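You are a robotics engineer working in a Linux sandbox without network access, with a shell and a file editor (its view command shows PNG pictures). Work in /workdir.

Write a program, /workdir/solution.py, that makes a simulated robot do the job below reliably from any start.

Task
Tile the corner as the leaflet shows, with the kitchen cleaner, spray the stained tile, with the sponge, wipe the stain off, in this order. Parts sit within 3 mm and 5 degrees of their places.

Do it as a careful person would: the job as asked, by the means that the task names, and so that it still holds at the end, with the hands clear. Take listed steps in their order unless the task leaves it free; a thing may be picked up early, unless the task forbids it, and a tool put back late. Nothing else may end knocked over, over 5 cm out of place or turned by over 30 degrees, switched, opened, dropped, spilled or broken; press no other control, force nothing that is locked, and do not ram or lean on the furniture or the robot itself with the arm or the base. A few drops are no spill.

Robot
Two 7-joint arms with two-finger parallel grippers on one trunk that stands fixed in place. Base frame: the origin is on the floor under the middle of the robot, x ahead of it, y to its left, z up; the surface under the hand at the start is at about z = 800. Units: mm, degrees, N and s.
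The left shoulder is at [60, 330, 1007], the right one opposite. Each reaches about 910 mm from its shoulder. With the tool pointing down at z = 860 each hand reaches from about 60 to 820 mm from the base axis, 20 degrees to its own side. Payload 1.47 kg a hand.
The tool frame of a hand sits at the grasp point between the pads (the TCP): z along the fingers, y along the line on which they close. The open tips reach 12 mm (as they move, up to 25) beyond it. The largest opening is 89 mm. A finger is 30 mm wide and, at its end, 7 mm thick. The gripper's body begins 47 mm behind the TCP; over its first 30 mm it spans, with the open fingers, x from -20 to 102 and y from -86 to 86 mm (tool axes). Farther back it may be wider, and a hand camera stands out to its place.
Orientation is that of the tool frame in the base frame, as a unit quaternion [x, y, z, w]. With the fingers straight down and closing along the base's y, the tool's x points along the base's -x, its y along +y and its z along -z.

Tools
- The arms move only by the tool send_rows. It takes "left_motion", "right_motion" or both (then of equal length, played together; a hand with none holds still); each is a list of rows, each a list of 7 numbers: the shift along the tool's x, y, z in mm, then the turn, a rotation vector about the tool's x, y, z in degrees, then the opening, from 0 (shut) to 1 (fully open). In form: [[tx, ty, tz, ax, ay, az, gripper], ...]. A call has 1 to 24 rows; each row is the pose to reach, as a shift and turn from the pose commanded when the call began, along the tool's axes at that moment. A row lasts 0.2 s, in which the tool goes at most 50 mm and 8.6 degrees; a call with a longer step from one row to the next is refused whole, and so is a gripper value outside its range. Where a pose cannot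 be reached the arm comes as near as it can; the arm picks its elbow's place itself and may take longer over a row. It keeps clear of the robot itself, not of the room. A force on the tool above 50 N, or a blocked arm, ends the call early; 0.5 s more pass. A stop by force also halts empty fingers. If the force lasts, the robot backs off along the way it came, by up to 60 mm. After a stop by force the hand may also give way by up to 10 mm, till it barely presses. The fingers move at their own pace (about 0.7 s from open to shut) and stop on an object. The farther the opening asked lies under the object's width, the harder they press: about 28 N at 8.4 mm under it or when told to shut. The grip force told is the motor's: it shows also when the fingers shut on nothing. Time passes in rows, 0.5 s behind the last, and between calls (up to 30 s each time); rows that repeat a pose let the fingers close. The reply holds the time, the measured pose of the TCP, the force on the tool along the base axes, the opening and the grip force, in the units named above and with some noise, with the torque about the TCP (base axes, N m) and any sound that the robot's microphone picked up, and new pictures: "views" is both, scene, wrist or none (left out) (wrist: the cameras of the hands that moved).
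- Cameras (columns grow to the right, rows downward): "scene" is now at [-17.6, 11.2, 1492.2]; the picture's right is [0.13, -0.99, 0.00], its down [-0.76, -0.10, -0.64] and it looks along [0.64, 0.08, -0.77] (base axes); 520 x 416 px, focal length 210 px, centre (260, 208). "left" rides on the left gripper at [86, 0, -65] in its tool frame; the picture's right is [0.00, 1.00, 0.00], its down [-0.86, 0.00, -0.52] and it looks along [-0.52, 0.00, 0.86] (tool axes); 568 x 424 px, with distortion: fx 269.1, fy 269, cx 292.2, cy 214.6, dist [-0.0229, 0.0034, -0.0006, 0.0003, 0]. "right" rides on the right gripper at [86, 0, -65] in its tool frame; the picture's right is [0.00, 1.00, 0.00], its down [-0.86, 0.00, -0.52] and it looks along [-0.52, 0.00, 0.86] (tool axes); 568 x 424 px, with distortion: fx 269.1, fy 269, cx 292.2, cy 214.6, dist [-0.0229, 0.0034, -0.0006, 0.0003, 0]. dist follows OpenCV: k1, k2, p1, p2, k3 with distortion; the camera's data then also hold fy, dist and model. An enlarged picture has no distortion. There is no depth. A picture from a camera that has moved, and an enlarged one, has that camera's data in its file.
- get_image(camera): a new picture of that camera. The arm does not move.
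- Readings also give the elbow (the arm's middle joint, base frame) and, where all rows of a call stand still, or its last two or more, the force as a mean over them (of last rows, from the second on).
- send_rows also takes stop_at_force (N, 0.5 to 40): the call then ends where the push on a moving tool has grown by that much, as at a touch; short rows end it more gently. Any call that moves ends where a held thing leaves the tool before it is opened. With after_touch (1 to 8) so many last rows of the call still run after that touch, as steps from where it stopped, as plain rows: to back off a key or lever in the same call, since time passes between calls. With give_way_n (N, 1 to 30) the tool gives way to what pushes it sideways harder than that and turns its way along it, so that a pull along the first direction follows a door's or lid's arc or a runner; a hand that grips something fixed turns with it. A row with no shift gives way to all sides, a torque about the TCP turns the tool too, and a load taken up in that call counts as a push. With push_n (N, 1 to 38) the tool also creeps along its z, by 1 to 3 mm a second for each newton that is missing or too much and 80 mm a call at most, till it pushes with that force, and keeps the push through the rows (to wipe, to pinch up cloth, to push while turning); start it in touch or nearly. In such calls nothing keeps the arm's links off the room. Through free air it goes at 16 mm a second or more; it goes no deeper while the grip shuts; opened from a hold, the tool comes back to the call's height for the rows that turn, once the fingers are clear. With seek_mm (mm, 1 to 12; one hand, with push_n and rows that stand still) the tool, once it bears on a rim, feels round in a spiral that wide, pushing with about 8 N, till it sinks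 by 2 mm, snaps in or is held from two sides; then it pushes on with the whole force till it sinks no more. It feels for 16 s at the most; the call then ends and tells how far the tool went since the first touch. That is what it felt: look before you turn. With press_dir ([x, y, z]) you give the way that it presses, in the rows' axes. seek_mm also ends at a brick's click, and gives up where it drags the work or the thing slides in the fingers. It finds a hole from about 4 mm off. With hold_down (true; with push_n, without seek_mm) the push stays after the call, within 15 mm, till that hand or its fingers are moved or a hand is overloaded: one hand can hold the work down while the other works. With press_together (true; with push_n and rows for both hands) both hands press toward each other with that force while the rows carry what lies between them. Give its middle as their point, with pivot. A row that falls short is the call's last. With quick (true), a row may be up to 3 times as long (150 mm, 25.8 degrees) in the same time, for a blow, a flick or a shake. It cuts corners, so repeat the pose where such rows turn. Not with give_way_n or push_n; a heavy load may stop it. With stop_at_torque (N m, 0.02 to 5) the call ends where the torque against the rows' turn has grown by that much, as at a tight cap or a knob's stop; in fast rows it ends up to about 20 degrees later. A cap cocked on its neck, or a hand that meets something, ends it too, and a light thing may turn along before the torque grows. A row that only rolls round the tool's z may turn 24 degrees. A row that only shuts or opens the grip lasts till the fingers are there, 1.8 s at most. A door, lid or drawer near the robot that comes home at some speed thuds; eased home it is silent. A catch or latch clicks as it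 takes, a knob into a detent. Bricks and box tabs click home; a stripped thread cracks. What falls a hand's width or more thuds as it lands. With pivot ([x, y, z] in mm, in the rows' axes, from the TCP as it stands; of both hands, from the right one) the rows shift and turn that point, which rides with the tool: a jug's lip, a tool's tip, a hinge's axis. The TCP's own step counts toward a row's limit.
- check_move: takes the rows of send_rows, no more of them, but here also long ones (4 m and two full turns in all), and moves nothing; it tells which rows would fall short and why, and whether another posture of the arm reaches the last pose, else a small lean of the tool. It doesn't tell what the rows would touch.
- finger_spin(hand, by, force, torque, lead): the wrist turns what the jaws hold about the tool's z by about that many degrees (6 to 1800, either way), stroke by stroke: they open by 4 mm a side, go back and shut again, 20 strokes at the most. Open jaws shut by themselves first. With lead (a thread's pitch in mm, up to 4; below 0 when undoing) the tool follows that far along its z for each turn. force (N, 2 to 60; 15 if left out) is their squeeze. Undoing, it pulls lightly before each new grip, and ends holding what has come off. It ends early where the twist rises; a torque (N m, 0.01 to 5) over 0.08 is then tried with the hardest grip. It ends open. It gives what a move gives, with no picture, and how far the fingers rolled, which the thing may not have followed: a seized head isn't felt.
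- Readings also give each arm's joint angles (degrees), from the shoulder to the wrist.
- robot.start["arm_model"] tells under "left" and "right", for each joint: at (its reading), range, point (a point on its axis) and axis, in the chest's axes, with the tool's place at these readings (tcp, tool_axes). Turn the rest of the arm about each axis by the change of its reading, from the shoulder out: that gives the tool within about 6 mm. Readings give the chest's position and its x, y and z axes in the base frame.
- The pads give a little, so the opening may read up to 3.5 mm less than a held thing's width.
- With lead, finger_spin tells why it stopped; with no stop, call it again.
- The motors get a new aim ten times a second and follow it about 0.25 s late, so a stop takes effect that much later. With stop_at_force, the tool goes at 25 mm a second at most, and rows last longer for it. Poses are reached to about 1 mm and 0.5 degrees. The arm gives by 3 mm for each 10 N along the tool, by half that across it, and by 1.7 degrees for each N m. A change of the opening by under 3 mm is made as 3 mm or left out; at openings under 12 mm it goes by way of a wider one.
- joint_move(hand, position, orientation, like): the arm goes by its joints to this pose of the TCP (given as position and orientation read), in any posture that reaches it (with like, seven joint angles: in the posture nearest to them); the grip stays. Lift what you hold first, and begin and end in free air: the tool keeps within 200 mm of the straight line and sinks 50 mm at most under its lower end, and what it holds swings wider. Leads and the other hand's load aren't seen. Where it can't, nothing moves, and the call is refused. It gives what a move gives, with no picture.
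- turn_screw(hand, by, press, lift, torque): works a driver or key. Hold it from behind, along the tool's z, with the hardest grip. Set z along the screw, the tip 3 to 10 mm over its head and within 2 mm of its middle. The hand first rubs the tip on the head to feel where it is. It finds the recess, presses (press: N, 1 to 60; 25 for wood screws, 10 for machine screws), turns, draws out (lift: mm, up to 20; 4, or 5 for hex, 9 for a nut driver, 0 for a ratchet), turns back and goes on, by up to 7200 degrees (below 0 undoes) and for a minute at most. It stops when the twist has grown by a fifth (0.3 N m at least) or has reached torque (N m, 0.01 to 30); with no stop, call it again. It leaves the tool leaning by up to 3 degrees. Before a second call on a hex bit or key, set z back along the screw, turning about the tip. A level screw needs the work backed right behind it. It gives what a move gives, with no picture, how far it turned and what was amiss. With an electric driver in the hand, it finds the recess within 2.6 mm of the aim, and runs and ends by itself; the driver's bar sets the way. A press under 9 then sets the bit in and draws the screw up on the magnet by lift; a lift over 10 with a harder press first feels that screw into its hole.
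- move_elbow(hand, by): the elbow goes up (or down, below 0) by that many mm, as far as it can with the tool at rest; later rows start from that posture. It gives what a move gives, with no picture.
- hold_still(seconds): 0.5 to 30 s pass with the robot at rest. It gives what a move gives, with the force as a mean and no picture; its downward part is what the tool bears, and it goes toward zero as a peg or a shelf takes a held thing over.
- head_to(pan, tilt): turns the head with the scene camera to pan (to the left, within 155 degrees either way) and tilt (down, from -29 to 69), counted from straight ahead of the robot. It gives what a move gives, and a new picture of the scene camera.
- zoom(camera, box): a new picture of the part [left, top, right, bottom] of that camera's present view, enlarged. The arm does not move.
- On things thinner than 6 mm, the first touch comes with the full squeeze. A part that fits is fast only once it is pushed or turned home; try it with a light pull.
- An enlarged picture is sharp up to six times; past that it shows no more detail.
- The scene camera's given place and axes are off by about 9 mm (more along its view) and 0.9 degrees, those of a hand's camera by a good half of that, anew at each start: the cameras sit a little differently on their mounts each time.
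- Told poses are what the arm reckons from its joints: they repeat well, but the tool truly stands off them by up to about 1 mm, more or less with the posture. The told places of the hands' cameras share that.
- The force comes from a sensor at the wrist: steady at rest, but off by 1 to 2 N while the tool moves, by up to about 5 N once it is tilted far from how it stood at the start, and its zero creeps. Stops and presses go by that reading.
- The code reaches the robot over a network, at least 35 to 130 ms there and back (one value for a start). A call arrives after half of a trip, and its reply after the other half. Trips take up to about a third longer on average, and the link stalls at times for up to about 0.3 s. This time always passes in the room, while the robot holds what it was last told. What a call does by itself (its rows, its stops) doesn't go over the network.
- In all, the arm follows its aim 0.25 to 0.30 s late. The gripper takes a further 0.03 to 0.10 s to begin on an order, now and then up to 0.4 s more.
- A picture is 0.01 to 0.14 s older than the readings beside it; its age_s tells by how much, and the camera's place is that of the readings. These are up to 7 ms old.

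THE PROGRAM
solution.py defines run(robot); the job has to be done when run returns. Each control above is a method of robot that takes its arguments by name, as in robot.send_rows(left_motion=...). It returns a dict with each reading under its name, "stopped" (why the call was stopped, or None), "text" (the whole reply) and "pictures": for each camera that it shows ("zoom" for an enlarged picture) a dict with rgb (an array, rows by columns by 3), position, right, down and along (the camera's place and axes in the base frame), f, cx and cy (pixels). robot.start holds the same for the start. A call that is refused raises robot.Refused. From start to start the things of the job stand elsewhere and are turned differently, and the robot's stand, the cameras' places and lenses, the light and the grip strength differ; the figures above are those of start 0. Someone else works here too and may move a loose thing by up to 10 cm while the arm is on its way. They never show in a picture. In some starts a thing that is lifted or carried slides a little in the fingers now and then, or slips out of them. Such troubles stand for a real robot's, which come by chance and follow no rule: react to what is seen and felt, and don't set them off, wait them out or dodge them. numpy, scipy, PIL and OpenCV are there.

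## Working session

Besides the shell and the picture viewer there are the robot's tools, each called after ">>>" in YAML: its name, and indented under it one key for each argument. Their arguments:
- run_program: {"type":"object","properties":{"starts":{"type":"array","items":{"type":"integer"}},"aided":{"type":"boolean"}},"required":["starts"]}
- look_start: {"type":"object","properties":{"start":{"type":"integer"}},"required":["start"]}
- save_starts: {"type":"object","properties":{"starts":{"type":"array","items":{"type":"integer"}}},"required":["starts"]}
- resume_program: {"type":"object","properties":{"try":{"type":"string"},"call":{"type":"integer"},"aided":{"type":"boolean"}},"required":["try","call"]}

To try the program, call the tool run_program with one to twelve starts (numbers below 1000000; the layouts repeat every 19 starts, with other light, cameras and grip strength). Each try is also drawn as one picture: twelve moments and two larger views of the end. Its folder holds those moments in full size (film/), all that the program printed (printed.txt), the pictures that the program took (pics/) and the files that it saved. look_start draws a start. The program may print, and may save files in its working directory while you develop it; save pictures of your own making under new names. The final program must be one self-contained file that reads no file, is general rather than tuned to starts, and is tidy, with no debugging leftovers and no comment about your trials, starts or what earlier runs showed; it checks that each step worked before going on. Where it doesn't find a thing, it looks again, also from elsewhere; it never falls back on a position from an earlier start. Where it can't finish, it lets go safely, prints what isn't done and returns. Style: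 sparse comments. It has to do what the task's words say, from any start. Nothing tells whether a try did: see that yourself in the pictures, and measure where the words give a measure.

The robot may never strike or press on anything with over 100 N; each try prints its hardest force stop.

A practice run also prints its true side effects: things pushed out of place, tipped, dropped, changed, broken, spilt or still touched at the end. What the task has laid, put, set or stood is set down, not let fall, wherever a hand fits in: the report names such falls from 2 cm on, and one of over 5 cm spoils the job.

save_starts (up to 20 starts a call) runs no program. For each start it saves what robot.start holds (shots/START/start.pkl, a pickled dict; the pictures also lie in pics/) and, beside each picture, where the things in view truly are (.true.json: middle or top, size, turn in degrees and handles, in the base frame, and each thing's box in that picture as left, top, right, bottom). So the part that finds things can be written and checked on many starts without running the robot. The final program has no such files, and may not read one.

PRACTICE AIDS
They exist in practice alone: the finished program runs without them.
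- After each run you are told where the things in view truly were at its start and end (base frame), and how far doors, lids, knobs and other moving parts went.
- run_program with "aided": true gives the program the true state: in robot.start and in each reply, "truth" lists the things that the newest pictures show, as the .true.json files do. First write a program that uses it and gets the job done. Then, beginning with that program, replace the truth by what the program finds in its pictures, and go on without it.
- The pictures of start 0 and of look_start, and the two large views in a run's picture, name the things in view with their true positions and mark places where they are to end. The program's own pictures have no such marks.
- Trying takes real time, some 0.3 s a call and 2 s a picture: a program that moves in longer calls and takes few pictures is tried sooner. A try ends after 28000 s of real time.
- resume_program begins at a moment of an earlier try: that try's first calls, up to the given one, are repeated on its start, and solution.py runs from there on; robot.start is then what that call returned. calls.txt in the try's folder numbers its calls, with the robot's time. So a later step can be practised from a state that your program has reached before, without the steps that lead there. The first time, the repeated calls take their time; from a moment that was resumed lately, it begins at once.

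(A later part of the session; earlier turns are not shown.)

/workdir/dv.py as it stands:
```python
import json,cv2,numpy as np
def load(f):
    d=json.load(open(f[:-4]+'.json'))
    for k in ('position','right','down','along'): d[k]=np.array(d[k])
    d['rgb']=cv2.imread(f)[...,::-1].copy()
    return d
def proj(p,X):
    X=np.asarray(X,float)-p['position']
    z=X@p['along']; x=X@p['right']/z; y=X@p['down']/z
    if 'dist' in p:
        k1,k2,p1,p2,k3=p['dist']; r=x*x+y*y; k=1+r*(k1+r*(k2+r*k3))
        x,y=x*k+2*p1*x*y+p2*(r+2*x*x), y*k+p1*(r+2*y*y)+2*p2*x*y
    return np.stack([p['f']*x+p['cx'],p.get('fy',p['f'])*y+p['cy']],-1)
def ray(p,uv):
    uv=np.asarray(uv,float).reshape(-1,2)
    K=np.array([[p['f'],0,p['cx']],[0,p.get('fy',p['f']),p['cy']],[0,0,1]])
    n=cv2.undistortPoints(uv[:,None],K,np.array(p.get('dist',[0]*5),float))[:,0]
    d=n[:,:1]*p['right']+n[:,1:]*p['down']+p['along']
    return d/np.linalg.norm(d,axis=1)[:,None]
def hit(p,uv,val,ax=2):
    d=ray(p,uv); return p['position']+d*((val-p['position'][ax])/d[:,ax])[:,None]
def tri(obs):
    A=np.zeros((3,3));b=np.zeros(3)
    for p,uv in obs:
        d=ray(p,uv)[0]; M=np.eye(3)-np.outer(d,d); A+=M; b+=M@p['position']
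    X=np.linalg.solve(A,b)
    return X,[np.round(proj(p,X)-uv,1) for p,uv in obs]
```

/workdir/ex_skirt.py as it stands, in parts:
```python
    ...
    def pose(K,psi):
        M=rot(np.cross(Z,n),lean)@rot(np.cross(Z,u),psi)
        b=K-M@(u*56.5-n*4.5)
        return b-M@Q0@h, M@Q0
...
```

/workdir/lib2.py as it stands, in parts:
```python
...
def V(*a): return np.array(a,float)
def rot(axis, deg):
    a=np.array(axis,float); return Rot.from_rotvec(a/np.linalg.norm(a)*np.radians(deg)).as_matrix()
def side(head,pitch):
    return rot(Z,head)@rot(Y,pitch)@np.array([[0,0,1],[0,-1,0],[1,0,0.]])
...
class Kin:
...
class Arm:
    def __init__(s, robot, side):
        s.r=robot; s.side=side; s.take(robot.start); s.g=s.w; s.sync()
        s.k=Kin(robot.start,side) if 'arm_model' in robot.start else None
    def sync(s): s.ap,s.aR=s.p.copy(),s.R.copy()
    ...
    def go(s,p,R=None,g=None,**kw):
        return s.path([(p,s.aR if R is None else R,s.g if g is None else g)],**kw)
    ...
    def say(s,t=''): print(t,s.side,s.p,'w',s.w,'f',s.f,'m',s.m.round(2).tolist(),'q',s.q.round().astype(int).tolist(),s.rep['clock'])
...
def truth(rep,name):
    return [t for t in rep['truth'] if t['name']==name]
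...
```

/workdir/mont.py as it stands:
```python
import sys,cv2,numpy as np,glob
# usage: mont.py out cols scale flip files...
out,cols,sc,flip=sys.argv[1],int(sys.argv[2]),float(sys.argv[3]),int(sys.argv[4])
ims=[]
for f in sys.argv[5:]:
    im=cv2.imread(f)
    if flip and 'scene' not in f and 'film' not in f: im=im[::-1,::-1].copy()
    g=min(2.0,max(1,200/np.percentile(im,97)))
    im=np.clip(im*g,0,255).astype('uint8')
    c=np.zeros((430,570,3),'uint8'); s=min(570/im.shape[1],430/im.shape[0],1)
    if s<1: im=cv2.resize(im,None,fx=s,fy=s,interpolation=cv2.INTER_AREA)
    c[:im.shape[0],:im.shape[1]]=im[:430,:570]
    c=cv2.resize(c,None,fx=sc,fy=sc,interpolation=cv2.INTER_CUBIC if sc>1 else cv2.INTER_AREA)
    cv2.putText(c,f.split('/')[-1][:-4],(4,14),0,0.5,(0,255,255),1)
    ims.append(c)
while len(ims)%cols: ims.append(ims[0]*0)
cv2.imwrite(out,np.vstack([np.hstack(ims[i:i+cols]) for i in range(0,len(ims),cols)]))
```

```bash
cd /workdir && cp ex.py ex_bottle0.py && python - <<'E'
s=open('lib2.py').read()
s=s.replace("s.k=Kin(robot.start,side) if 'arm_model' in robot.start else None","s.k=Kin(robot.start if 'arm_model' in robot.start else pickle.load(open('/workdir/shots/10/start.pkl','rb')),side)")
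open('lib2.py','w').write(s)
E
cat > ex.py <<'E'
def wrap(a): return (a+180)%360-180
def bottle(robot,cam='right'):
    rep=robot.get_image(camera=cam); t=truth(rep,'kitchen cleaner')
    if not t: t=truth(robot.get_image(camera='scene'),'kitchen cleaner')
    t=t[0]; az=wrap(t['yaw']+180); c=np.array(t['centre'])-2.7*(rot(Z,az)@X); c[2]=t['foot_top_z'][0]
    print('  BOTTLE',c,az,t['tilt']); return c,az
def run(robot):
    R=Arm(robot,'right'); L=Arm(robot,'left')
    x0,y0=400.2,15.7
    c,H=bottle(robot)
    Q=side(H,15); p=c+rot(Z,H)@V(-14,0,104)
    R.go(p-Q[:,2]*100,Q,89); bottle(robot)
    for d in (60,30,15,0):
        R.go(p-Q[:,2]*d,Q,stop_at_force=2); R.say(d); bottle(robot)
E
cat lib2.py ex.py > solution.py
```

```text
(no output)
```

>>> resume_program:
  try: "016_start10"
  call: 45
  aided: true

```text
start 10: the program ran to its end; ended at 84 s after 11 calls; force stops 0; side effects: none; picture: runs/017_start10/film.png
truly, at the start (base frame, mm): white floor tile middle [285.0, 285.0, 824.0], turned 0.0 degrees; white floor tile middle [258.0, 155.0, 824.0], turned -90.0 degrees; white floor tile middle [258.0, -139.0, 824.0], turned -90.0 degrees; white floor tile middle [258.0, -286.0, 824.0], turned -90.0 degrees; grey floor tile middle [432.0, 265.0, 824.0], turned 0.0 degrees; grey floor tile middle [432.0, 335.0, 824.0], turned 0.0 degrees; grey floor tile middle [258.0, 8.0, 824.0], turned -90.0 degrees; skirting tile middle [479.0, -286.0, 863.0], turned -90.0 degrees; stained tile middle [335.0, -286.0, 863.0], turned -90.0 degrees; skirting tile middle [383.0, -286.0, 863.0], turned -90.0 degrees; skirting tile middle [431.0, -286.0, 863.0], turned -90.0 degrees; kitchen cleaner middle [841.0, -432.0, 935.0], turned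 151.0 degrees; sponge middle [655.0, -316.0, 816.0]; corner panel middle [406.0, 10.0, 873.0], turned -90.0 degrees; tiling board middle [355.0, -10.0, 816.0], turned -90.0 degrees; blue nozzle middle [728.0, 23.0, 1068.0], turned to 0.0 degrees (shut 0.0, open 90.0)
truly, at the end (base frame, mm): white floor tile middle [285.0, 285.0, 824.0], turned 0.0 degrees; white floor tile middle [258.0, 155.0, 824.0], turned -90.0 degrees; white floor tile middle [258.0, -139.0, 824.0], turned -90.0 degrees; white floor tile middle [258.0, -286.0, 824.0], turned -90.0 degrees; grey floor tile middle [432.0, 265.0, 824.0], turned 0.0 degrees; grey floor tile middle [432.0, 335.0, 824.0], turned 0.0 degrees; grey floor tile middle [258.0, 8.0, 824.0], turned -90.0 degrees; skirting tile middle [479.0, -286.0, 863.0], turned -90.0 degrees; stained tile middle [465.0, 16.0, 873.0], turned -90.0 degrees; skirting tile middle [383.0, -286.0, 863.0], turned -90.0 degrees; skirting tile middle [431.0, -286.0, 863.0], turned -90.0 degrees; kitchen cleaner middle [413.0, -79.0, 912.0], turned -172.0 degrees; sponge middle [655.0, -316.0, 816.0]; kitchen cleaner trigger middle [462.0, -157.0, 943.0], turned to -0.0 degrees (shut 0.0, open 20.0); corner panel middle [406.0, 10.0, 873.0], turned -90.0 degrees; tiling board middle [355.0, -10.0, 816.0], turned -90.0 degrees
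truly, parts that move: blue nozzle turns from 0 (shut) to 90 (open) degrees: 0 at the start, 0 to 0 on the way, 0 at the end; blue trigger turns from 0 (shut) to 30 (open) degrees: -0 at the start, -0 to -0 on the way, -0 at the end; kitchen cleaner trigger turns from 0 (shut) to 20 (open) degrees: -0 at the start, -0 to -0 on the way, -0 at the end; soap dispenser pump slides from 0 (shut) to 13 (open) mm: -0 at the start, -0 to -0 on the way, -0 at the end
  BOTTLE [407.3 -79.3 833. ] 6.0 69
  BOTTLE [407.3 -79.3 833. ] 6.0 69
60 right [335.5 -87.8 953.5] w 88.9 f [ 0.5 -0.4  0.1] m [-0.03, 0.03, 0.16] q [51, -31, 19, 170, -97, 54, 141] 79.9
  BOTTLE [407.3 -79.3 833. ] 6.0 69
30 right [364.1 -85.  945.6] w 88.9 f [ 0.3  0.  -0.2] m [-0.04, -0.02, 0.1] q [47, -24, 16, 166, -106, 53, 146] 81.7
  BOTTLE [407.3 -79.3 833. ] 6.0 69
15 right [375.3 -84.5 942.7] w 88.9 f [ 0.5 -0.2  0.3] m [-0.04, 0.04, 0.12] q [46, -22, 15, 165, -109, 53, 147] 83.2
  BOTTLE [408.3 -79.3 833. ] 6.0 69
0 right [380.7 -82.2 941.9] w 88.9 f [ 0.4 -0.1  0.3] m [-0.02, 0.02, 0.11] q [45, -21, 15, 164, -110, 53, 148] 84.4
  BOTTLE [410.3 -79.4 834. ] 8.0 69
```

```bash
cd /workdir && cat > t.py <<'E'
import pickle,json,glob
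for n in range(19):
    T={}
    for f in glob.glob(f'shots/{n}/pics/*.true.json'):
        j=json.load(open(f))
        for t in (j if isinstance(j,list) else j['things']): T[t['name']]=t
    for k in ('tiling leaflet','measuring jug'):
        if k in T: print(n,T['corner panel']['centre'],{a:b for a,b in T[k].items() if a!='box'})
E
python t.py; python mont.py v/a.png 3 0.75 0 runs/016_start12/film/0[3-8]*.png; cat runs/016_start12/printed.txt | sed -n 12,24p | cut -c1-220
```

```text
3 [506.0, 60.0, 873.0] {'name': 'tiling leaflet', 'centre': [519.0, -576.0, 933.0], 'size': [420.0, 193.0, 265.0], 'yaw': -110.0, 'tilt': 0, 'foot_top_z': [800.0, 1065.0]}
13 [406.0, -40.0, 873.0] {'name': 'tiling leaflet', 'centre': [420.0, -675.0, 933.0], 'size': [420.0, 193.0, 265.0], 'yaw': -110.0, 'tilt': 0, 'foot_top_z': [800.0, 1065.0]}
17 [456.0, -40.0, 873.0] {'name': 'measuring jug', 'centre': [725.0, 100.0, 872.0], 'size': [173.0, 120.0, 145.0], 'yaw': 110.0, 'tilt': 0, 'foot_top_z': [800.0, 945.0], 'handles': [[698.0, 175.0, 880.0]]}
18 [456.0, -40.0, 873.0] {'name': 'tiling leaflet', 'centre': [470.0, -675.0, 933.0], 'size': [420.0, 193.0, 265.0], 'yaw': -110.0, 'tilt': 0, 'foot_top_z': [800.0, 1065.0]}
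   TRUTH  [465.0, 16.0, 873.0] -90.0 0 [821.0, 926.0]
jump right [ 600.3 -350.7 1150.6] w 13.4 f [ 0.3 -1.  -0.4] m [0.05, -0.05, 0.08] q [2, -18, -9, 143, -19, -16, 14] 39.1
  BOTTLE [ 778.7 -429.6  800. ] 104.0 0
h1 22.107945180872896 81.89205481912711
STOP right stopped in row 7 (right hand): the force on the tool passed its limit at 72 N (the readings are from after the stop); the commanded pose is now the measured one
STOP right stopped in row 3 (right hand): the force on the tool passed its limit at 69 N (the readings are from after the stop); the commanded pose is now the measured one
STOP right stopped in row 3 (right hand): the force on the tool passed its limit at 73 N (the readings are from after the stop); the commanded pose is now the measured one
STOP right stopped in row 3 (right hand): the force on the tool passed its limit at 64 N (the readings are from after the stop); the commanded pose is now the measured one
STOP right stopped in row 3 (right hand): the force on the tool passed its limit at 63 N (the readings are from after the stop); the commanded pose is now the measured one
at right [ 730.3 -453.3 1068.5] w 39.7 f [ 0.7 -1.1  2.4] m [-0.11, 0.24, 0.16] q [1, 45, -45, 90, -56, -72, 57] 46.4
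grip right [ 730.2 -453.1 1068.8] w 0.0 f [ 0.9 -0.6  2.8] m [-0.14, 0.27, 0.11] q [1, 45, -45, 90, -56, -72, 57] 47.6
lift right [ 730.2 -453.  1098.5] w 0.0 f [ 0.5 -1.1  0.4] m [0.04, 0.04, 0.14] q [0, 42, -45, 88, -58, -71, 61] 49.0
over right [ 391.9   57.9 1181.6] w 0.0 f [-0.1 -0.9 -0.9] m [0.0, -0.14, 0.08] q [-59, -38, 118, 88, 125, -64, -76] 57.1
```

View /workdir/v/a.png

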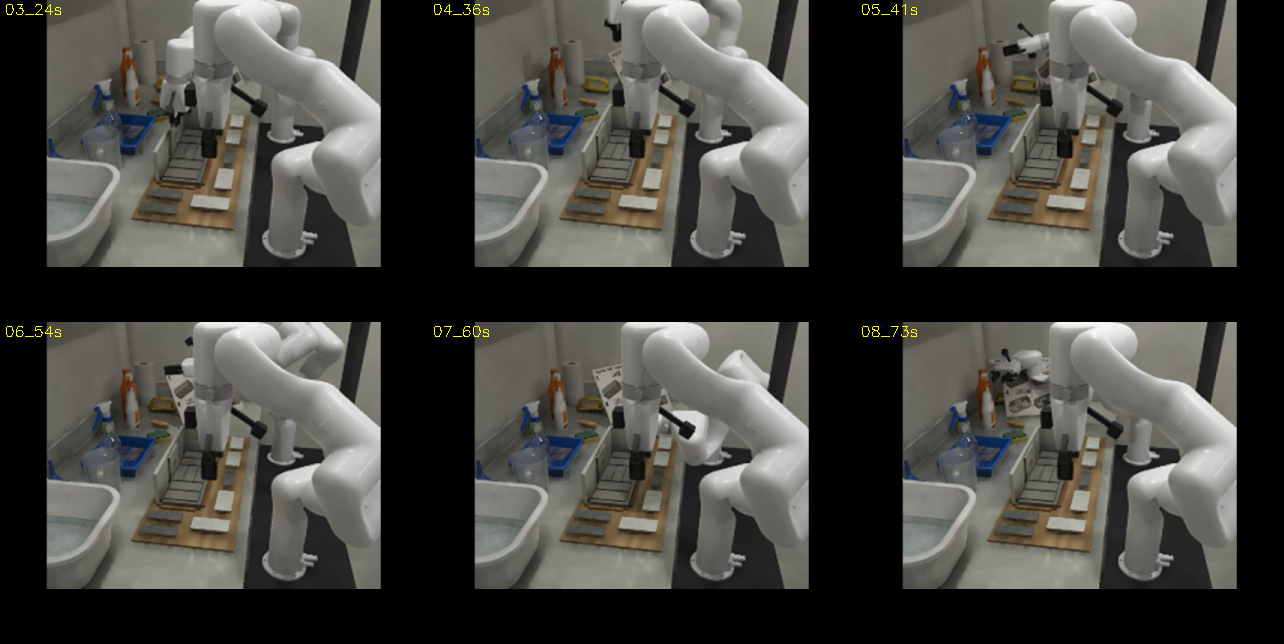

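```bash
cd /workdir && sed -n '/^def pick/,$p' runs/012_start10/solution.py | head -80
```

```text
def pick(A,c,th,w,e=4,off=0):
    Q=rot(Z,th)@DOWN; p=V(c[0],c[1],829-e+tip(w))
    A.go([*A.p[:2],1010]); A.go([*p[:2],1010],Q,w+6); A.settle(p+Z*15+X*off,Q); A.settle(p+X*off,Q); A.say('pick')
    A.grip(0); A.say('grip'); h=829-5; h=A.p[2]-h; A.go(A.p+Z*40,step=15); A.say('lift')
    return V(0,0,h)
def lay(A,h,c,u,v,w,th,phi,zb,psi=2.5):
    Q0=rot(Z,th)@DOWN
    def pose(K,phi,psi):
        M=rot(np.cross(Z,u),psi)@rot(np.cross(Z,v),phi)
        cen=K-M@(u*56.5+v*w/2-Z*5)
        return cen-M@Q0@h, M@Q0
    def corner(phi,psi):
        return A.p+A.R@(h+Q0.T@(u*56.5+v*w/2-Z*5))
    K=c+u*(57-2.5)+v*(w/2+.5-1.5-(5-zb)*np.tan(np.radians(phi)))+Z*zb
    p,Q=pose(K,phi,psi)
    A.go([*A.p[:2],1000],step=25); A.go([*(p+v*45)[:2],1000],Q0,step=25); A.go(p+Z*30+v*45,Q0,step=20); A.go(p+Z*25+v*20,Q,step=10,astep=4);  A.go(p+Z*12,Q,step=8,stop_at_force=4); A.settle(p+Z*6,Q); A.go(p,Q,step=1.5,stop_at_force=3); A.say('in'); print('   K',corner(phi,psi)-c)
    print(A.touch(u*6,2.5,.6)); K=corner(phi,psi); print('   K u',K-c, A.f)
    p,Q=pose(K+u*.2,phi,0); rep=A.go(p,Q,step=.5,astep=.5,stop_at_force=3); print('   unpitch',rep['stopped'],corner(phi,0)-c,A.f)
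    print(A.touch(v*6,3,.6)); print('   K v',corner(phi,0)-c,A.f)
    print(A.touch(-Z*5,3,.6)); print('   K z',corner(phi,0)-c,A.f)
    A.r.get_image(camera=A.side)
    A.grip(w+4); A.say('open')
    A.go(A.p-A.R[:,2]*30)
def drag(A,c,v,th,name):
    Q=rot(np.cross(Z,v),25)@rot(Z,th)@DOWN
    t=c+Z*13+v*3
    A.go(t-Q[:,2]*(tip(0)+25),Q,0); A.go(t+Z*8-Q[:,2]*tip(0)); A.touch(-Z*12,3); A.say('top')
    for f in (1,2):
        A.go(A.p-Z*f); A.say('press'); A.go(A.p+v*3,step=.5); A.say('drag'); tr(A.r,A.side,name,c)
    A.go(A.p-A.R[:,2]*60)
def run(robot):
    R=Arm(robot,'right'); L=Arm(robot,'left')
    L.go([330,330,1150],DOWN)
    x0,y0=400.2,15.7
    h=pick(R,(258,-286),-90,55,e=6.5,off=-1.5); c=V(x0,y0-145,835)
    lay(R,h,c,X,Y,55,0,25,2.8); tr(robot,'right','white floor tile',c)
    drag(R,c,Y,0,'white floor tile')
    h=pick(R,(258,8),-90,35.7,e=6.5); c=V(x0+38.67,y0,835)
    lay(R,h,c,Y,-X,35.7,-90,26,2.8); tr(robot,'right','grey floor tile',c)
    drag(R,c,-X,-90,'grey floor tile')
```

```bash
cd /workdir && mkdir -p src && cat > src/a_base.py <<'E'
import cv2
import numpy as np
from scipy import ndimage, optimize
from scipy.spatial.transform import Rotation

X, Y, Z = np.eye(3)


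class Trouble(Exception):
    pass


def vec(*a):
    return np.array(a, float)


def unit(a):
    return a / np.linalg.norm(a, axis=-1, keepdims=True)


def wrap(a, period=360):
    return (a + period / 2) % period - period / 2


def rot(axis, deg):
    return Rotation.from_rotvec(unit(vec(*axis)) * np.radians(deg)).as_matrix()


def turn_of(R):
    return Rotation.from_matrix(R).as_rotvec(degrees=True)


def azimuth(v):
    return np.degrees(np.arctan2(v[1], v[0]))


def level(heading):
    return rot(Z, heading) @ X


def tool(heading, pitch=90):
    """Tool axes with the fingers pitched down from that heading and the camera on top."""
    return rot(Z, heading) @ rot(Y, pitch) @ vec((0, 0, 1), (0, -1, 0), (1, 0, 0))


def tip(opening):
    """How far the fingertips stand beyond the TCP."""
    return np.sqrt(55 ** 2 - (opening / 2 - 9) ** 2) - 30.2
E
cat > src/b_arm.py <<'E'


class Arm:
    def __init__(self, robot, side):
        self.robot, self.side = robot, side
        self.sign = 1 if side == 'left' else -1
        self.read(robot.start)
        self.opening = self.width
        self.resync()
        model = robot.start['arm_model'][side]
        chest, origin = vec(*robot.start['chest axes']).T, vec(*robot.start['chest position'])
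        self.q0, self.limits = vec(*model['at']), vec(*model['range'])
        self.points = vec(*model['point']) @ chest.T + origin
        self.axes = unit(vec(*model['axis']) @ chest.T)
        self.tcp0 = chest @ model['tcp'] + origin
        self.axes0 = Rotation.from_matrix(chest @ vec(*model['tool_axes']).T).as_matrix()

    def read(self, reply):
        self.reply = reply
        self.p = vec(*reply[self.side + '_position'])
        self.R = Rotation.from_quat(reply[self.side + '_orientation']).as_matrix()
        self.width = reply[self.side + '_width']
        self.force = vec(*reply[self.side + '_ft_force'])
        self.moment = vec(*reply[self.side + '_moment'])
        self.q = vec(*reply[self.side + '_joint angles'])
        return reply

    def resync(self):
        self.aim, self.aim_R = self.p.copy(), self.R.copy()

    def forward(self, q):
        R, t, points, axes = np.eye(3), np.zeros(3), [], []
        turns = Rotation.from_rotvec(self.axes * np.radians(q - self.q0)[:, None]).as_matrix()
        for p, a, M in zip(self.points, self.axes, turns):
            points.append(R @ p + t)
            axes.append(R @ a)
            t, R = t + R @ (p - M @ p), R @ M
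        return R @ self.tcp0 + t, R @ self.axes0, vec(*points), vec(*axes)

    def spare(self, p, R):
        """How many mm of reach the arm has left at this pose."""
        flange = p - 150 * R[:, 2] - self.points[0]
        hand = R[:, 2]
        across = flange - hand * (flange @ hand)
        wrist = flange - 97 * hand - 76 * unit(across)
        return 649 - np.linalg.norm(wrist)

    def heading(self, R):
        """The heading of the tool, unwound to the range that this wrist can roll through."""
        middle = -50 * self.sign
        return middle + wrap(azimuth(R[:, 1]) + 90 - middle)

    def rows(self, way, step, turn):
        rows, p, R = [], self.aim, self.aim_R
        for goal, G in way:
            h0, h1 = self.heading(R), self.heading(G)
            if np.linalg.norm(turn_of(R.T @ G)) < 30:
                h1 = h0 + wrap(h1 - h0)
            A = rot(Z, -h0) @ R
            rest = turn_of(A.T @ rot(Z, -h1) @ G)
            n = int(np.ceil(max(np.linalg.norm(goal - p) / step, (abs(h1 - h0) + np.linalg.norm(rest)) / turn, 1)))
            for t in np.arange(1, n + 1) / n:
                M = Rotation.from_rotvec(rest * t, degrees=True).as_matrix()
                rows.append((p + (goal - p) * t, rot(Z, h0 + (h1 - h0) * t) @ A @ M))
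            p, R = goal, G
        return rows

    def follow(self, way, opening=None, step=40, turn=8, **options):
        """Moves through these poses; True if the touch asked for ended the move."""
        if opening is not None:
            self.opening = opening
        rows = self.rows(way, step, turn)
        for i in range(0, len(rows), 24):
            part = rows[i:i + 24]
            motion = [[*(self.aim_R.T @ (p - self.aim)).tolist(), *turn_of(self.aim_R.T @ R).tolist(),
                       min(float(self.opening) / 89, 1.0)] for p, R in part]
            stopped = self.read(self.robot.send_rows(**{self.side + '_motion': motion}, views='none', **options))['stopped']
            self.aim, self.aim_R = part[-1]
            short = np.linalg.norm(self.p - self.aim) > 6 or np.linalg.norm(turn_of(self.R.T @ self.aim_R)) > 4
            if stopped or short or 'push_n' in options:
                self.resync()
            if stopped and 'as much as was asked' in stopped:
                return True
            if stopped:
                raise Trouble(f'the {self.side} arm was {stopped}')
            if short and 'push_n' not in options:
                raise Trouble(f'the {self.side} arm fell short of {part[-1][0].round()}')
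        return False

    def go(self, p, R=None, opening=None, **options):
        return self.follow([(vec(*p), self.aim_R if R is None else R)], opening, **options)

    def shift(self, by, **options):
        return self.go(self.aim + by, **options)

    def grip(self, opening):
        self.go(self.aim, opening=opening)
        return self.width

    def touch(self, by, force=3, step=1.5):
        return self.shift(by, step=max(step, np.linalg.norm(by) / 23.9), stop_at_force=force)
E
cat > src/dbg.py <<'E'

import pickle
np.set_printoptions(precision=1,suppress=True,linewidth=170)
def say(s,t=''): print(t,s.side,s.p,'w',s.width,'f',s.force,'m',s.moment.round(2).tolist(),'q',s.q.round().astype(int).tolist(),s.reply['clock'])
Arm.say=say
def truth(rep,name): return [t for t in rep['truth'] if t['name']==name]
def extra(rep): return [l for l in rep['text'].split('\n') if not l.startswith(('left','right','chest','clock','head'))]
def prep(robot):
    if 'arm_model' not in robot.start:
        s=pickle.load(open('/workdir/shots/10/start.pkl','rb'))
        for k in ('arm_model','chest axes','chest position'): robot.start[k]=s[k]
def tr(robot,cam,name,near,tag=''):
    ts=truth(robot.get_image(camera=cam),name)
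    if ts:
        t=min(ts,key=lambda t:np.linalg.norm(np.array(t['centre'])-near)); print('   TRUTH',tag,t['centre'],t.get('yaw'),t.get('tilt'),t.get('foot_top_z')); return t
E
cat > t.py <<'E'
exec(open('src/a_base.py').read()+open('src/b_arm.py').read()+open('src/dbg.py').read())
class Rb: start=pickle.load(open('shots/10/start.pkl','rb'))
A=Arm(Rb,'right')
for q in ([0,30,0,90,0,30,0],[0,0,0,0,0,0,0],[0,0,0,90,0,0,0],[0,0,0,90,0,90,0],[0,0,0,90,0,-45,0],[0,0,0,20,0,0,0],[0,0,0,10,0,0,0]):
    p,R,P,ax=A.forward(vec(*q)); print(q,p,R[:,2].round(2).tolist(),'elbow',P[3],'wrist',P[5],P[6],np.linalg.norm(P[5]-P[0]),A.spare(p,R))
E
python t.py
```

```text
[0, 30, 0, 90, 0, 30, 0] [ 776.3 -330.1  954.7] [0.5, -0.0, -0.87] elbow [ 251.9 -330.  1234.5] wrist [ 587.2 -330.1 1130.4] [ 701.6 -330.1 1084.4] 541.5329035977423 107.57974746406114
[0, 0, 0, 0, 0, 0, 0] [ -40.9 -329.9 1889.3] [0.0, 0.0, 1.0] elbow [ 112.5 -330.  1300. ] wrist [  35.  -330.  1642.5] [ -41.  -329.9 1739.6] 635.8891078694382 13.376280671335849
[0, 0, 0, 90, 0, 0, 0] [ 701.7 -330.1 1453.4] [1.0, -0.0, -0.0] elbow [ 112.5 -330.  1300. ] wrist [ 454.9 -330.1 1377.5] [ 552.  -330.1 1453.5] 541.5329035977422 107.68559232511382
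[0, 0, 0, 90, 0, 90, 0] [ 530.8 -330.1 1130.8] [-0.0, -0.0, -1.0] elbow [ 112.5 -330.  1300. ] wrist [ 454.9 -330.1 1377.5] [ 530.9 -330.1 1280.5] 541.5329035977422 107.31398194191195
[0, 0, 0, 90, 0, -45, 0] [ 575.7 -330.1 1605.7] [0.71, -0.0, 0.71] elbow [ 112.5 -330.  1300. ] wrist [ 454.9 -330.1 1377.5] [ 469.8 -330.1 1499.9] 541.5329035977422 107.72985945374421
[0, 0, 0, 20, 0, 0, 0] [ 169.9 -329.9 1906.2] [0.34, -0.0, 0.94] elbow [ 112.5 -330.  1300. ] wrist [ 156.8 -330.  1648.4] [ 118.6 -330.  1765.5] 648.5259532884929 0.7404148740533856
[0, 0, 0, 10, 0, 0, 0] [  63.7 -329.9 1906.9] [0.17, 0.0, 0.98] elbow [ 112.5 -330.  1300. ] wrist [  95.6 -330.  1650.8] [  37.7 -329.9 1759.5] 644.6434517123928 4.623278302395875
```

```bash
cd /workdir && ls runs/007_start13/pics/*.png | tr '\n' ' ' && python mont.py v/a.png 3 0.8 0 $(ls runs/007_start13/pics/*.png | tail -6)
```

```text
runs/007_start13/pics/000_left.png runs/007_start13/pics/000_right.png runs/007_start13/pics/000_scene.png runs/007_start13/pics/005_right.png runs/007_start13/pics/006_zoom.png runs/007_start13/pics/007_zoom.png runs/007_start13/pics/009_right.png runs/007_start13/pics/010_zoom.png runs/007_start13/pics/012_right.png runs/007_start13/pics/013_zoom.png runs/007_start13/pics/016_right.png runs/007_start13/pics/017_zoom.png runs/007_start13/pics/019_right.png runs/007_start13/pics/020_zoom.png runs/007_start13/pics/023_right.png runs/007_start13/pics/024_zoom.png 
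```

View /workdir/v/a.png

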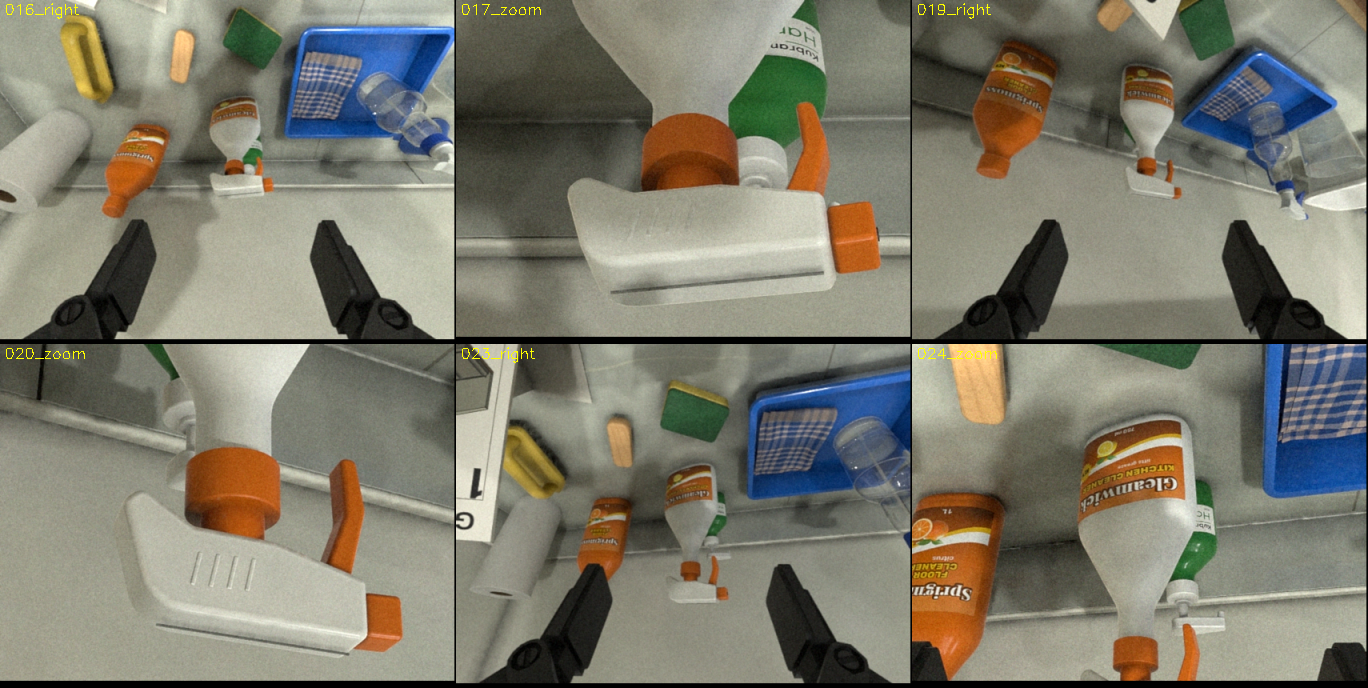

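```bash
cd /workdir && cat > t.py <<'E'
import dv
p=dv.load('runs/007_start13/pics/019_right.png'); print(dv.hit(p,[316,49],1065))
exec(open('src/a_base.py').read()+open('src/b_arm.py').read()+open('src/dbg.py').read())
class Rb: start=pickle.load(open('shots/10/start.pkl','rb'))
A=Arm(Rb,'right')
def ik(A,p,R,q,q3=0):
    q=vec(*q)
    for i in range(80):
        t,Q,P,ax=A.forward(q)
        e=np.r_[p-t,200*np.radians(turn_of(R@Q.T)),200*np.radians(q3-q[2])]
        if np.linalg.norm(e)<.5: return q
        J=np.vstack([np.hstack([np.cross(ax,t-P),200*ax]).T,200*np.eye(7)[2]])
        d=np.degrees(J.T@np.linalg.solve(J@J.T+100*np.eye(7),e))
        q=np.clip(q+d*min(1,15/abs(d).max()),A.limits[:,0]+3,A.limits[:,1]-3)
def clear(q,px,py):
    t,Q,P,ax=A.forward(q); C=vec(px+121,py-452,1065); u=vec(-.342,-.94,0)
    pts=np.vstack([np.linspace(P[3],P[5],8),np.linspace(P[5],P[6]-0*Q[:,2],5),np.linspace(P[6],t-60*Q[:,2],5)])
    s=np.clip((pts-C)@u,0,420); d=pts-C-s[:,None]*u; d[:,2]=np.maximum(d[:,2],0)
    return np.linalg.norm(d,axis=1).min(),P[5]-C
for name,px,py,b,az in (('12',406,10,(778,-427),104),('0',406,160,(779,-246),102),('8',456,10,(838,-420),106)):
  for h in (0,14,30):
    for pit in (20,30,36):
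        R=tool(h,pit); p=vec(*b,1003)-R[:,2]*12; out=[]
        for q3 in (-30,0,30):
          for seed in ([0,30,q3,90,70,30,-70],[0,30,q3,90,-70,-30,70]):
            q=ik(A,p,R,seed,q3)
            out.append('   -    ' if q is None else '%3d(%4d,%3d)'%(clear(q,px,py)[0],q[4],q[5]))
        print(name,h,pit,*out)
E
python t.py
```

```text
[[ 549.54525502 -493.22615984 1065.        ]]
12 0 20  82( 139, 17)   1( -38,-38)  83( 146, 11)  12( -26,-32)    -      28(  -7,-29)
12 0 30 100( 103, 11)  68( -79,-27) 102( 100,  2)  46( -73,-17) 105(  99, -7)  65( -98, -5)
12 0 36 103(  79, 12) 119(-114,-31)  96(  61,  3) 125(-151,-25)  29( -24, -2)    -    
12 14 20  58( 118, 34)  14( -63,-50)  62( 114, 25)   3( -68,-38)  67( 111, 16)   8( -68,-26)
12 14 30  80(  96, 29)  81( -88,-45)  81(  88, 19)  86(-107,-33)  78(  76, 10) 103(-144,-25)
12 14 36  91(  81, 28) 110(-105,-47)  87(  69, 19) 119(-132,-38)  77(  50, 11) 129(-168,-34)
12 30 20  64( 103, 54)  37( -76,-65)  66(  94, 44)  38( -97,-53)  66(  84, 33)  42(-124,-42)
12 30 30  88(  88, 49)  62( -94,-64)  87(  77, 39)  65(-121,-56)  81(  63, 29)  67(-153,-52)
12 30 36 102(  79, 48)    -      98(  65, 38)    -      90(  49, 30)    -    
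0 0 20    -      33(   4,-30)    -      62(  23,-32)  82(  35,-37)  83(  36,-37)
0 0 30 114( 102, -4)  19(  -9,-13) 103(  69,-16)  99(  63,-16) 112(  77,-26) 112(  77,-26)
0 0 36  82(  40, -1)  80(  37, -1) 133( 154,-24)  64( -58,  2) 133( 115,-30)  77( -78, 11)
0 14 20  75( 139, 17)  11( -37,-38)  80( 147, 11)  11( -25,-32)    -      10(  -6,-30)
0 14 30  91( 104, 11)  75( -78,-27)  94( 100,  1)  60( -73,-16) 100( 101, -8)  77(-100, -5)
0 14 36  90(  79, 12) 127(-114,-31)  80(  60,  2) 130(-152,-24)  37( -30, -2)  39( -34, -2)
0 30 20  65( 116, 36)  34( -64,-52)  70( 112, 27)  29( -72,-39)  75( 108, 18)  19( -76,-27)
0 30 30  82(  95, 31)  88( -89,-47)  82(  87, 21)  95(-108,-35)  79(  75, 12) 105(-144,-27)
0 30 36  92(  81, 30) 108(-104,-49)  87(  69, 21) 116(-131,-40)  76(  51, 13) 122(-167,-36)
8 0 20  92( 130, 15)  16( -45,-32)  94( 137,  5)   3( -29,-25)    -      48(   2,-23)
8 0 30 102(  92, 13) 101(-106,-29) 101(  75,  1) 117(-151,-23)    -      31( -70,  0)
8 0 36 103(  70, 16)    -      85(  39,  5)    -      33( -38,  5)    -    
8 14 20  59( 116, 33)  30( -69,-46)  64( 108, 22)  22( -82,-33)  68(  99, 10)  25(-105,-20)
8 14 30  79(  93, 30)    -      78(  78, 18)    -      67(  54,  7)    -    
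8 14 36  90(  78, 31)    -      82(  58, 20)    -      57(  25, 11)    -    
8 30 20  57( 104, 53)    -      60(  90, 41)    -      57(  74, 29)    -    
8 30 30  82(  89, 50)    -      79(  71, 39)    -      70(  50, 28)    -    
8 30 36  92(  79, 51)    -      90(  59, 40)    -      80(  35, 30)    -    
```

```bash
cd /workdir && cat > lay.py <<'E'
import json,glob,numpy as np
LAY={}
for n in range(19):
    T={}
    for f in glob.glob(f'/workdir/shots/{n}/pics/*.true.json'):
        j=json.load(open(f))
        for t in (j if isinstance(j,list) else j['things']): T[t['name']]=t
    LAY[n]=T
E
cat > t.py <<'E'
from lay import LAY
exec(open('src/a_base.py').read()+open('src/b_arm.py').read()+open('src/dbg.py').read())
class Rb: start=pickle.load(open('shots/10/start.pkl','rb'))
A=Arm(Rb,'right'); L=Arm(Rb,'left')
for n,T in LAY.items():
    b=T['kitchen cleaner']; az=wrap(b['yaw']+180); c=vec(*b['centre'][:2],800); a0=azimuth(c-A.points[0])
    h=a0+wrap(az-a0,180); out=[]
    for mis in (0,20,35):
        hh=h-np.sign(h-a0)*min(mis,abs(h-a0))
        out.append([int(A.spare(c+Z*258-level(hh)*15,tool(hh,p))) for p in (5,20,35,50)])
    print(n,'az',az,'delta',round(h-a0),out, 'sponge',T.get('sponge',{}).get('centre'),T.get('sponge',{}).get('yaw'))
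E
python t.py
```

```text
0 az 102.0 delta -85 [[-27, -33, -40, -46], [64, 53, 36, 14], [125, 112, 87, 54]] sponge [586.0, -158.0, 816.0] None
1 az 177.0 delta 2 [[163, 164, 139, 93], [163, 164, 139, 93], [163, 164, 139, 93]] sponge [620.0, -327.0, 816.0] None
2 az -90.0 delta 88 [[-139, -144, -148, -152], [-46, -56, -71, -90], [15, 2, -18, -48]] sponge [757.0, -279.0, 816.0] None
3 az -93.0 delta 86 [[-116, -121, -126, -131], [-23, -33, -49, -70], [37, 24, 1, -29]] sponge [714.0, -258.0, 816.0] None
4 az 143.0 delta -38 [[111, 97, 70, 31], [141, 132, 105, 61], [138, 139, 115, 70]] sponge [661.0, -200.0, 816.0] None
5 az 162.0 delta -22 [[171, 160, 132, 88], [172, 172, 147, 101], [171, 172, 147, 101]] sponge [675.0, -148.0, 816.0] None
6 az -31.0 delta -26 [[181, 168, 140, 96], [188, 187, 161, 114], [187, 188, 162, 116]] sponge [658.0, -297.0, 816.0] None
7 az 94.0 delta -90 [[-57, -62, -65, -68], [36, 26, 12, -6], [100, 87, 65, 36]] sponge [672.0, -258.0, 816.0] None
8 az 106.0 delta -67 [[-2, -12, -28, -48], [77, 63, 39, 5], [118, 104, 77, 36]] sponge [725.0, -333.0, 816.0] None
9 az -84.0 delta -87 [[-58, -63, -68, -73], [34, 24, 8, -12], [96, 83, 60, 29]] sponge [675.0, -209.0, 816.0] None
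10 az -29.0 delta -22 [[129, 118, 91, 48], [129, 130, 106, 61], [128, 130, 106, 61]] sponge [655.0, -316.0, 816.0] None
11 az 134.0 delta -39 [[118, 104, 78, 39], [151, 142, 115, 70], [150, 150, 125, 80]] sponge [630.0, -310.0, 816.0] None
12 az 104.0 delta -68 [[47, 37, 22, 2], [130, 116, 91, 57], [174, 159, 131, 89]] sponge [617.0, -307.0, 816.0] None
13 az 102.0 delta -73 [[37, 28, 15, 0], [124, 111, 88, 57], [175, 160, 132, 92]] sponge [623.0, -355.0, 816.0] None
14 az -176.0 delta 5 [[158, 158, 133, 87], [157, 158, 133, 88], [157, 158, 133, 88]] sponge [728.0, -227.0, 816.0] None
15 az -166.0 delta 19 [[190, 179, 151, 106], [188, 189, 163, 117], [188, 189, 163, 117]] sponge [657.0, -269.0, 816.0] None
16 az -60.0 delta -69 [[-32, -41, -56, -75], [48, 35, 11, -20], [91, 77, 50, 11]] sponge [687.0, -197.0, 816.0] None
17 az -94.0 delta 87 [[-57, -62, -66, -71], [36, 25, 10, -9], [98, 85, 62, 31]] sponge [620.0, -346.0, 816.0] None
18 az 98.0 delta -76 [[-21, -29, -41, -54], [65, 53, 31, 3], [117, 103, 76, 39]] sponge [664.0, -371.0, 816.0] None
```

```bash
cd /workdir && cat > ex.py <<'E'
import dv
def pick_skirt(A,c,e=12):
    Q=tool(90); p=vec(c[0],c[1],916-e+tip(9))
    A.go([*A.p[:2],1020]); A.go([*p[:2],1020],Q,25); A.go(p,step=25)
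    A.grip(0); h=vec(0,0,A.p[2]-811)
    A.shift(Z*30,step=10); A.go([*p[:2],1090],step=20)
    return h
def stand(A,h,c,n,u,Q0,lean=6,psi=3,deep=8):
    def pose(K,psi):
        M=rot(np.cross(Z,n),lean)@rot(np.cross(Z,u),psi)
        b=K-M@(u*56.5-n*4.5)
        return b-M@Q0@h, M@Q0
    K=c+u*57
    p,Q=pose(K-u*1.5+n*6+Z*20,psi)
    A.go([*(p+n*10)[:2],1090],Q0,step=20,turn=5); A.go(p+n*10+Z*40,Q,step=20,turn=2); A.go(p,Q,step=15)
    A.go(*pose(K-u*1.5+n*3+Z*6,psi),step=5)
    A.touch(-n*6,2,.6)
    K=K+n*((A.p-pose(K-u*1.5+Z*6,psi)[0])@n+.2)
    A.go(*pose(K-u*1.5-Z*3,psi),step=1,stop_at_force=4)
    A.go(*pose(K+u*.8-Z*3,psi),step=1)
    A.go(*pose(K+u*.3-Z*3,0),step=1,turn=.6,stop_at_force=4)
    A.go(*pose(K+n*.3-Z*deep,0),step=1,stop_at_force=3)
    A.grip(14); A.shift(Z*40,step=10)
def bottle(robot,cam='right'):
    t=truth(robot.get_image(camera=cam),'kitchen cleaner')
    if not t: t=truth(robot.get_image(camera='scene'),'kitchen cleaner')
    t=t[0]; az=wrap(t['yaw']+180); c=np.array(t['centre'])-2.7*level(az); c[2]=t['foot_top_z'][0]
    print('  BOTTLE',c,az,t['tilt']); return c,az
def head_hold(c,h,pitch):
    return c+Z*258-level(h)*np.interp(pitch,[20,50,90],[14,8,0]),tool(h,pitch)
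def take(A,p,R,opening):
    A.go(p-R[:,2]*90+Z*70,R,opening,step=30); A.say('pre'); A.go(p-R[:,2]*70,step=25); A.go(p,step=5,stop_at_force=3); A.grip(0); A.say('took')
def release(A,p,R,opening):
    A.go(p+Z*6,R,step=15,turn=4); A.touch(-Z*12,5); A.say('down'); A.grip(opening); A.shift(-R[:,2]*70,step=15); A.shift(Z*70-R[:,2]*20)
def run(robot):
    R=Arm(robot,'right'); L=Arm(robot,'left')
    L.go([280,480,1200],tool(-135))
    P=truth(robot.start,'corner panel')[0]['centre']; x0,y0=P[0]-5.8,P[1]+5.7
    h=pick_skirt(R,(P[0]-71,P[1]-296)); stand(R,h,vec(x0+69.2,y0,840),-X,Y,tool(90))
    R.go([*R.p[:2],1150]); R.go([520,-250,1250],tool(0,60)); R.say('look')
    c0,az=bottle(robot); a0=azimuth(c0-R.points[0]); h0=a0+wrap(az-a0,180); best=None
    for mis in range(0,25,5):
        for pit in (50,40,30,20):
            h=h0-np.sign(h0-a0)*mis; sc=min(R.spare(*head_hold(c0,h,pit)),50)-mis*.7+pit*.3
            if best is None or sc>best[0]: best=sc,h,pit
    _,h1,pit=best; print(best)
    p0,Q0=head_hold(c0,h1,pit); take(R,p0,Q0,60); R.shift(Z*30,step=8); R.say('lift'); bottle(robot)
    S=vec(x0-6,np.clip(40,y0-60,y0+100),840); h2=20
    p,Q=head_hold(S,h2,pit)
    R.follow([(p0+vec(-60,0,150),Q0),(p+Z*130,Q)],step=20,turn=4); R.say('over')
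    release(R,p,Q,60); c,H=bottle(robot)
    h3=75+wrap(H-75,180); H1=30; turn=wrap(H1-H)
    if abs(turn)>150: h3,turn=h3+180*(turn<0) if h3<0 else h3,turn
    if h3+turn>200 or h3+turn<-90: h3-=180*np.sign(turn)
    print('turn',H,h3,turn)
    take(R,*head_hold(c,h3,90),60); R.shift(Z*8,step=4); release(R,*head_hold(S,h3+turn,90),60); c,H=bottle(robot)
    Q=tool(H,15); p=c+rot(Z,H)@vec(-16,0,97)
    R.go(p-level(H)*130+Z*260,tool(H,70)); R.say('back'); R.go(p-Q[:,2]*110+Z*60,Q,89); R.say('low')
    R.go(p-Q[:,2]*80); R.go(p,step=5,stop_at_force=3); R.grip(0); R.say('body'); robot.get_image(camera='right')
    R.go(p+Z*30,step=8); R.say('lift')
    B=rot(Z,-10)@rot(Y,50); N=vec(x0+60,y0,875)-B[:,0]*190; O=N-B@vec(58,0,259)
    R.go(vec(p[0]-120,y0,1010),Q,step=15); R.go(O+B@vec(-16,0,97),B@tool(0,15),step=15,turn=4); R.say('aim'); bottle(robot)
    QL=B@tool(-90,20); T=O+B@vec(15,0,214)
    L.go(T-QL[:,2]*120+Z*100,tool(-100,70)); L.say('near')
    L.go(T-QL[:,2]*100,QL,80); L.say('side'); robot.get_image(camera='left'); L.go(T-QL[:,2]*10,QL,step=10); L.say('trigger'); robot.get_image(camera='left')
    robot.get_image(camera='scene')
    for i in range(3):
        L.grip(0); L.say('squeeze'); rep=L.reply; print(extra(rep),rep['left_finger_force']); robot.get_image(camera='right'); rep=robot.get_image(camera='left'); print([t for t in rep['truth'] if 'clean' in t['name'] or 'stain' in t['name']])
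        L.grip(72); print(extra(L.reply))
    L.go(T-QL[:,2]*140,QL); robot.get_image(camera='scene'); L.go([280,480,1200],tool(-135))
    R.go(vec(p[0]-120,y0,1010),Q,step=15,turn=4); R.go(p+Z*30,step=15); R.go(p+Z*5); R.touch(-Z*10,5); R.grip(89); R.go(p-Q[:,2]*110+Z*10,step=15); bottle(robot)
E
cat > mk.sh <<'E'
#!/bin/bash
# experiment build
(cat src/a_base.py src/b_arm.py; for f in "$@"; do cat src/$f; done; cat src/dbg.py; grep -v '^import dv' ex.py) > solution.py
E
chmod +x mk.sh && ./mk.sh
```

```text
(no output)
```

>>> run_program:
  starts: [10]
  aided: true

```text
start 10: the program crashed; ended at 123 s after 75 calls; force stops 0; side effects: none; picture: runs/018_start10/film.png
truly, at the start (base frame, mm): white floor tile middle [285.0, 285.0, 824.0], turned 0.0 degrees; white floor tile middle [258.0, 155.0, 824.0], turned -90.0 degrees; white floor tile middle [258.0, -139.0, 824.0], turned -90.0 degrees; white floor tile middle [258.0, -286.0, 824.0], turned -90.0 degrees; grey floor tile middle [432.0, 265.0, 824.0], turned 0.0 degrees; grey floor tile middle [432.0, 335.0, 824.0], turned 0.0 degrees; grey floor tile middle [258.0, 8.0, 824.0], turned -90.0 degrees; skirting tile middle [479.0, -286.0, 863.0], turned -90.0 degrees; stained tile middle [335.0, -286.0, 863.0], turned -90.0 degrees; skirting tile middle [383.0, -286.0, 863.0], turned -90.0 degrees; skirting tile middle [431.0, -286.0, 863.0], turned -90.0 degrees; kitchen cleaner middle [841.0, -432.0, 935.0], turned 151.0 degrees; sponge middle [655.0, -316.0, 816.0]; corner panel middle [406.0, 10.0, 873.0], turned -90.0 degrees; tiling board middle [355.0, -10.0, 816.0], turned -90.0 degrees; blue nozzle middle [728.0, 23.0, 1068.0], turned to 0.0 degrees (shut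 0.0, open 90.0)
truly, at the end (base frame, mm): white floor tile middle [285.0, 285.0, 824.0], turned 0.0 degrees; white floor tile middle [258.0, 155.0, 824.0], turned -90.0 degrees; white floor tile middle [258.0, -139.0, 824.0], turned -90.0 degrees; white floor tile middle [258.0, -286.0, 824.0], turned -90.0 degrees; grey floor tile middle [432.0, 265.0, 824.0], turned 0.0 degrees; grey floor tile middle [432.0, 335.0, 824.0], turned 0.0 degrees; grey floor tile middle [258.0, 8.0, 824.0], turned -90.0 degrees; stained tile middle [465.0, 16.0, 873.0], turned -90.0 degrees; skirting tile middle [383.0, -286.0, 863.0], turned -90.0 degrees; skirting tile middle [431.0, -286.0, 863.0], turned -90.0 degrees; kitchen cleaner middle [211.0, 58.0, 982.0], turned 171.0 degrees; kitchen cleaner trigger middle [302.0, 40.0, 1012.0], turned to -0.0 degrees (shut 0.0, open 20.0); corner panel middle [406.0, 10.0, 873.0], turned -90.0 degrees; tiling board middle [355.0, -10.0, 816.0], turned -90.0 degrees; measuring jug middle [675.0, 150.0, 872.0], turned 110.0 degrees; blue trigger middle [728.0, 24.0, 1032.0], turned to -0.0 degrees (shut 0.0, open 30.0)
truly, parts that move: blue nozzle turns from 0 (shut) to 90 (open) degrees: 0 at the start, 0 to 0 on the way, 0 at the end; blue trigger turns from 0 (shut) to 30 (open) degrees: -0 at the start, -0 to -0 on the way, -0 at the end; kitchen cleaner trigger turns from 0 (shut) to 20 (open) degrees: -0 at the start, -0 to 17.7 on the way, -0 at the end; soap dispenser pump slides from 0 (shut) to 13 (open) mm: -0 at the start, -0 to -0 on the way, -0 at the end
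0, 58.0, 270.0], 'yaw': 170.0, 'tilt': 51, 'foot_top_z': [849.0, 1108.0]}, {'name': 'kitchen cleaner trigger', 'centre': [297.0, 33.0, 1013.0], 'handles': [[295.0, 33.0, 1004.0]], 'moves': 'turns', 'axis': [0.22, 0.98, 0.03], 'pivot': [316.0, 28.0, 1025.0], 'now': 17.7, 'shut_open': [0.0, 20.0]}]
[]
squeeze left [ 283.6   59.7 1028.5] w 65.7 f [2.4 9.  3.7] m [-0.17, 0.28, -0.15] q [15, -16, -6, 148, 69, 93, -82] 117.4
['heard: click'] 20.3
[{'name': 'stained tile', 'centre': [465.0, 16.0, 873.0], 'size': [113.0, 9.0, 105.0], 'yaw': -90.0, 'tilt': 0, 'foot_top_z': [821.0, 926.0]}, {'name': 'kitchen cleaner', 'centre': [211.0, 53.0, 978.0], 'size': [111.0, 58.0, 270.0], 'yaw': 170.0, 'tilt': 50, 'foot_top_z': [849.0, 1108.0]}, {'name': 'kitchen cleaner trigger', 'centre': [297.0, 33.0, 1012.0], 'handles': [[296.0, 33.0, 1004.0]], 'moves': 'turns', 'axis': [0.21, 0.98, 0.04], 'pivot': [316.0, 28.0, 1025.0], 'now': 14.7, 'shut_open': [0.0, 20.0]}]
[]
squeeze left [ 283.8   59.3 1027.8] w 66.1 f [2.9 8.7 4.1] m [-0.16, 0.26, -0.21] q [15, -16, -6, 148, 68, 93, -82] 119.8
['heard: click'] 21.0
[{'name': 'stained tile', 'centre': [465.0, 16.0, 873.0], 'size': [113.0, 9.0, 105.0], 'yaw': -90.0, 'tilt': 0, 'foot_top_z': [821.0, 926.0]}, {'name': 'kitchen cleaner', 'centre': [211.0, 53.0, 978.0], 'size': [111.0, 58.0, 270.0], 'yaw': 170.0, 'tilt': 50, 'foot_top_z': [849.0, 1108.0]}, {'name': 'kitchen cleaner trigger', 'centre': [297.0, 33.0, 1012.0], 'handles': [[296.0, 33.0, 1004.0]], 'moves': 'turns', 'axis': [0.21, 0.98, 0.04], 'pivot': [316.0, 28.0, 1025.0], 'now': 14.9, 'shut_open': [0.0, 20.0]}]
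['heard: click']
Traceback (most recent call last):
  File "solution.py", line 233, in run
    L.go(T-QL[:,2]*140,QL); robot.get_image(camera='scene'); L.go([280,480,1200],tool(-135))
    ~~~~^^^^^^^^^^^^^^^^^^
  File "solution.py", line 139, in go
    return self.follow([(vec(*p), self.aim_R if R is None else R)], opening, **options)
           ~~~~~~~~~~~^^^^^^^^^^^^^^^^^^^^^^^^^^^^^^^^^^^^^^^^^^^^^^^^^^^^^^^^^^^^^^^^^
  File "solution.py", line 133, in follow
    raise Trouble(f'the {self.side} arm was {stopped}')
<run_path>.Trouble: the left arm was stopped in row 3 (left hand): the held thing left the tool; the commanded pose is now the measured one
```

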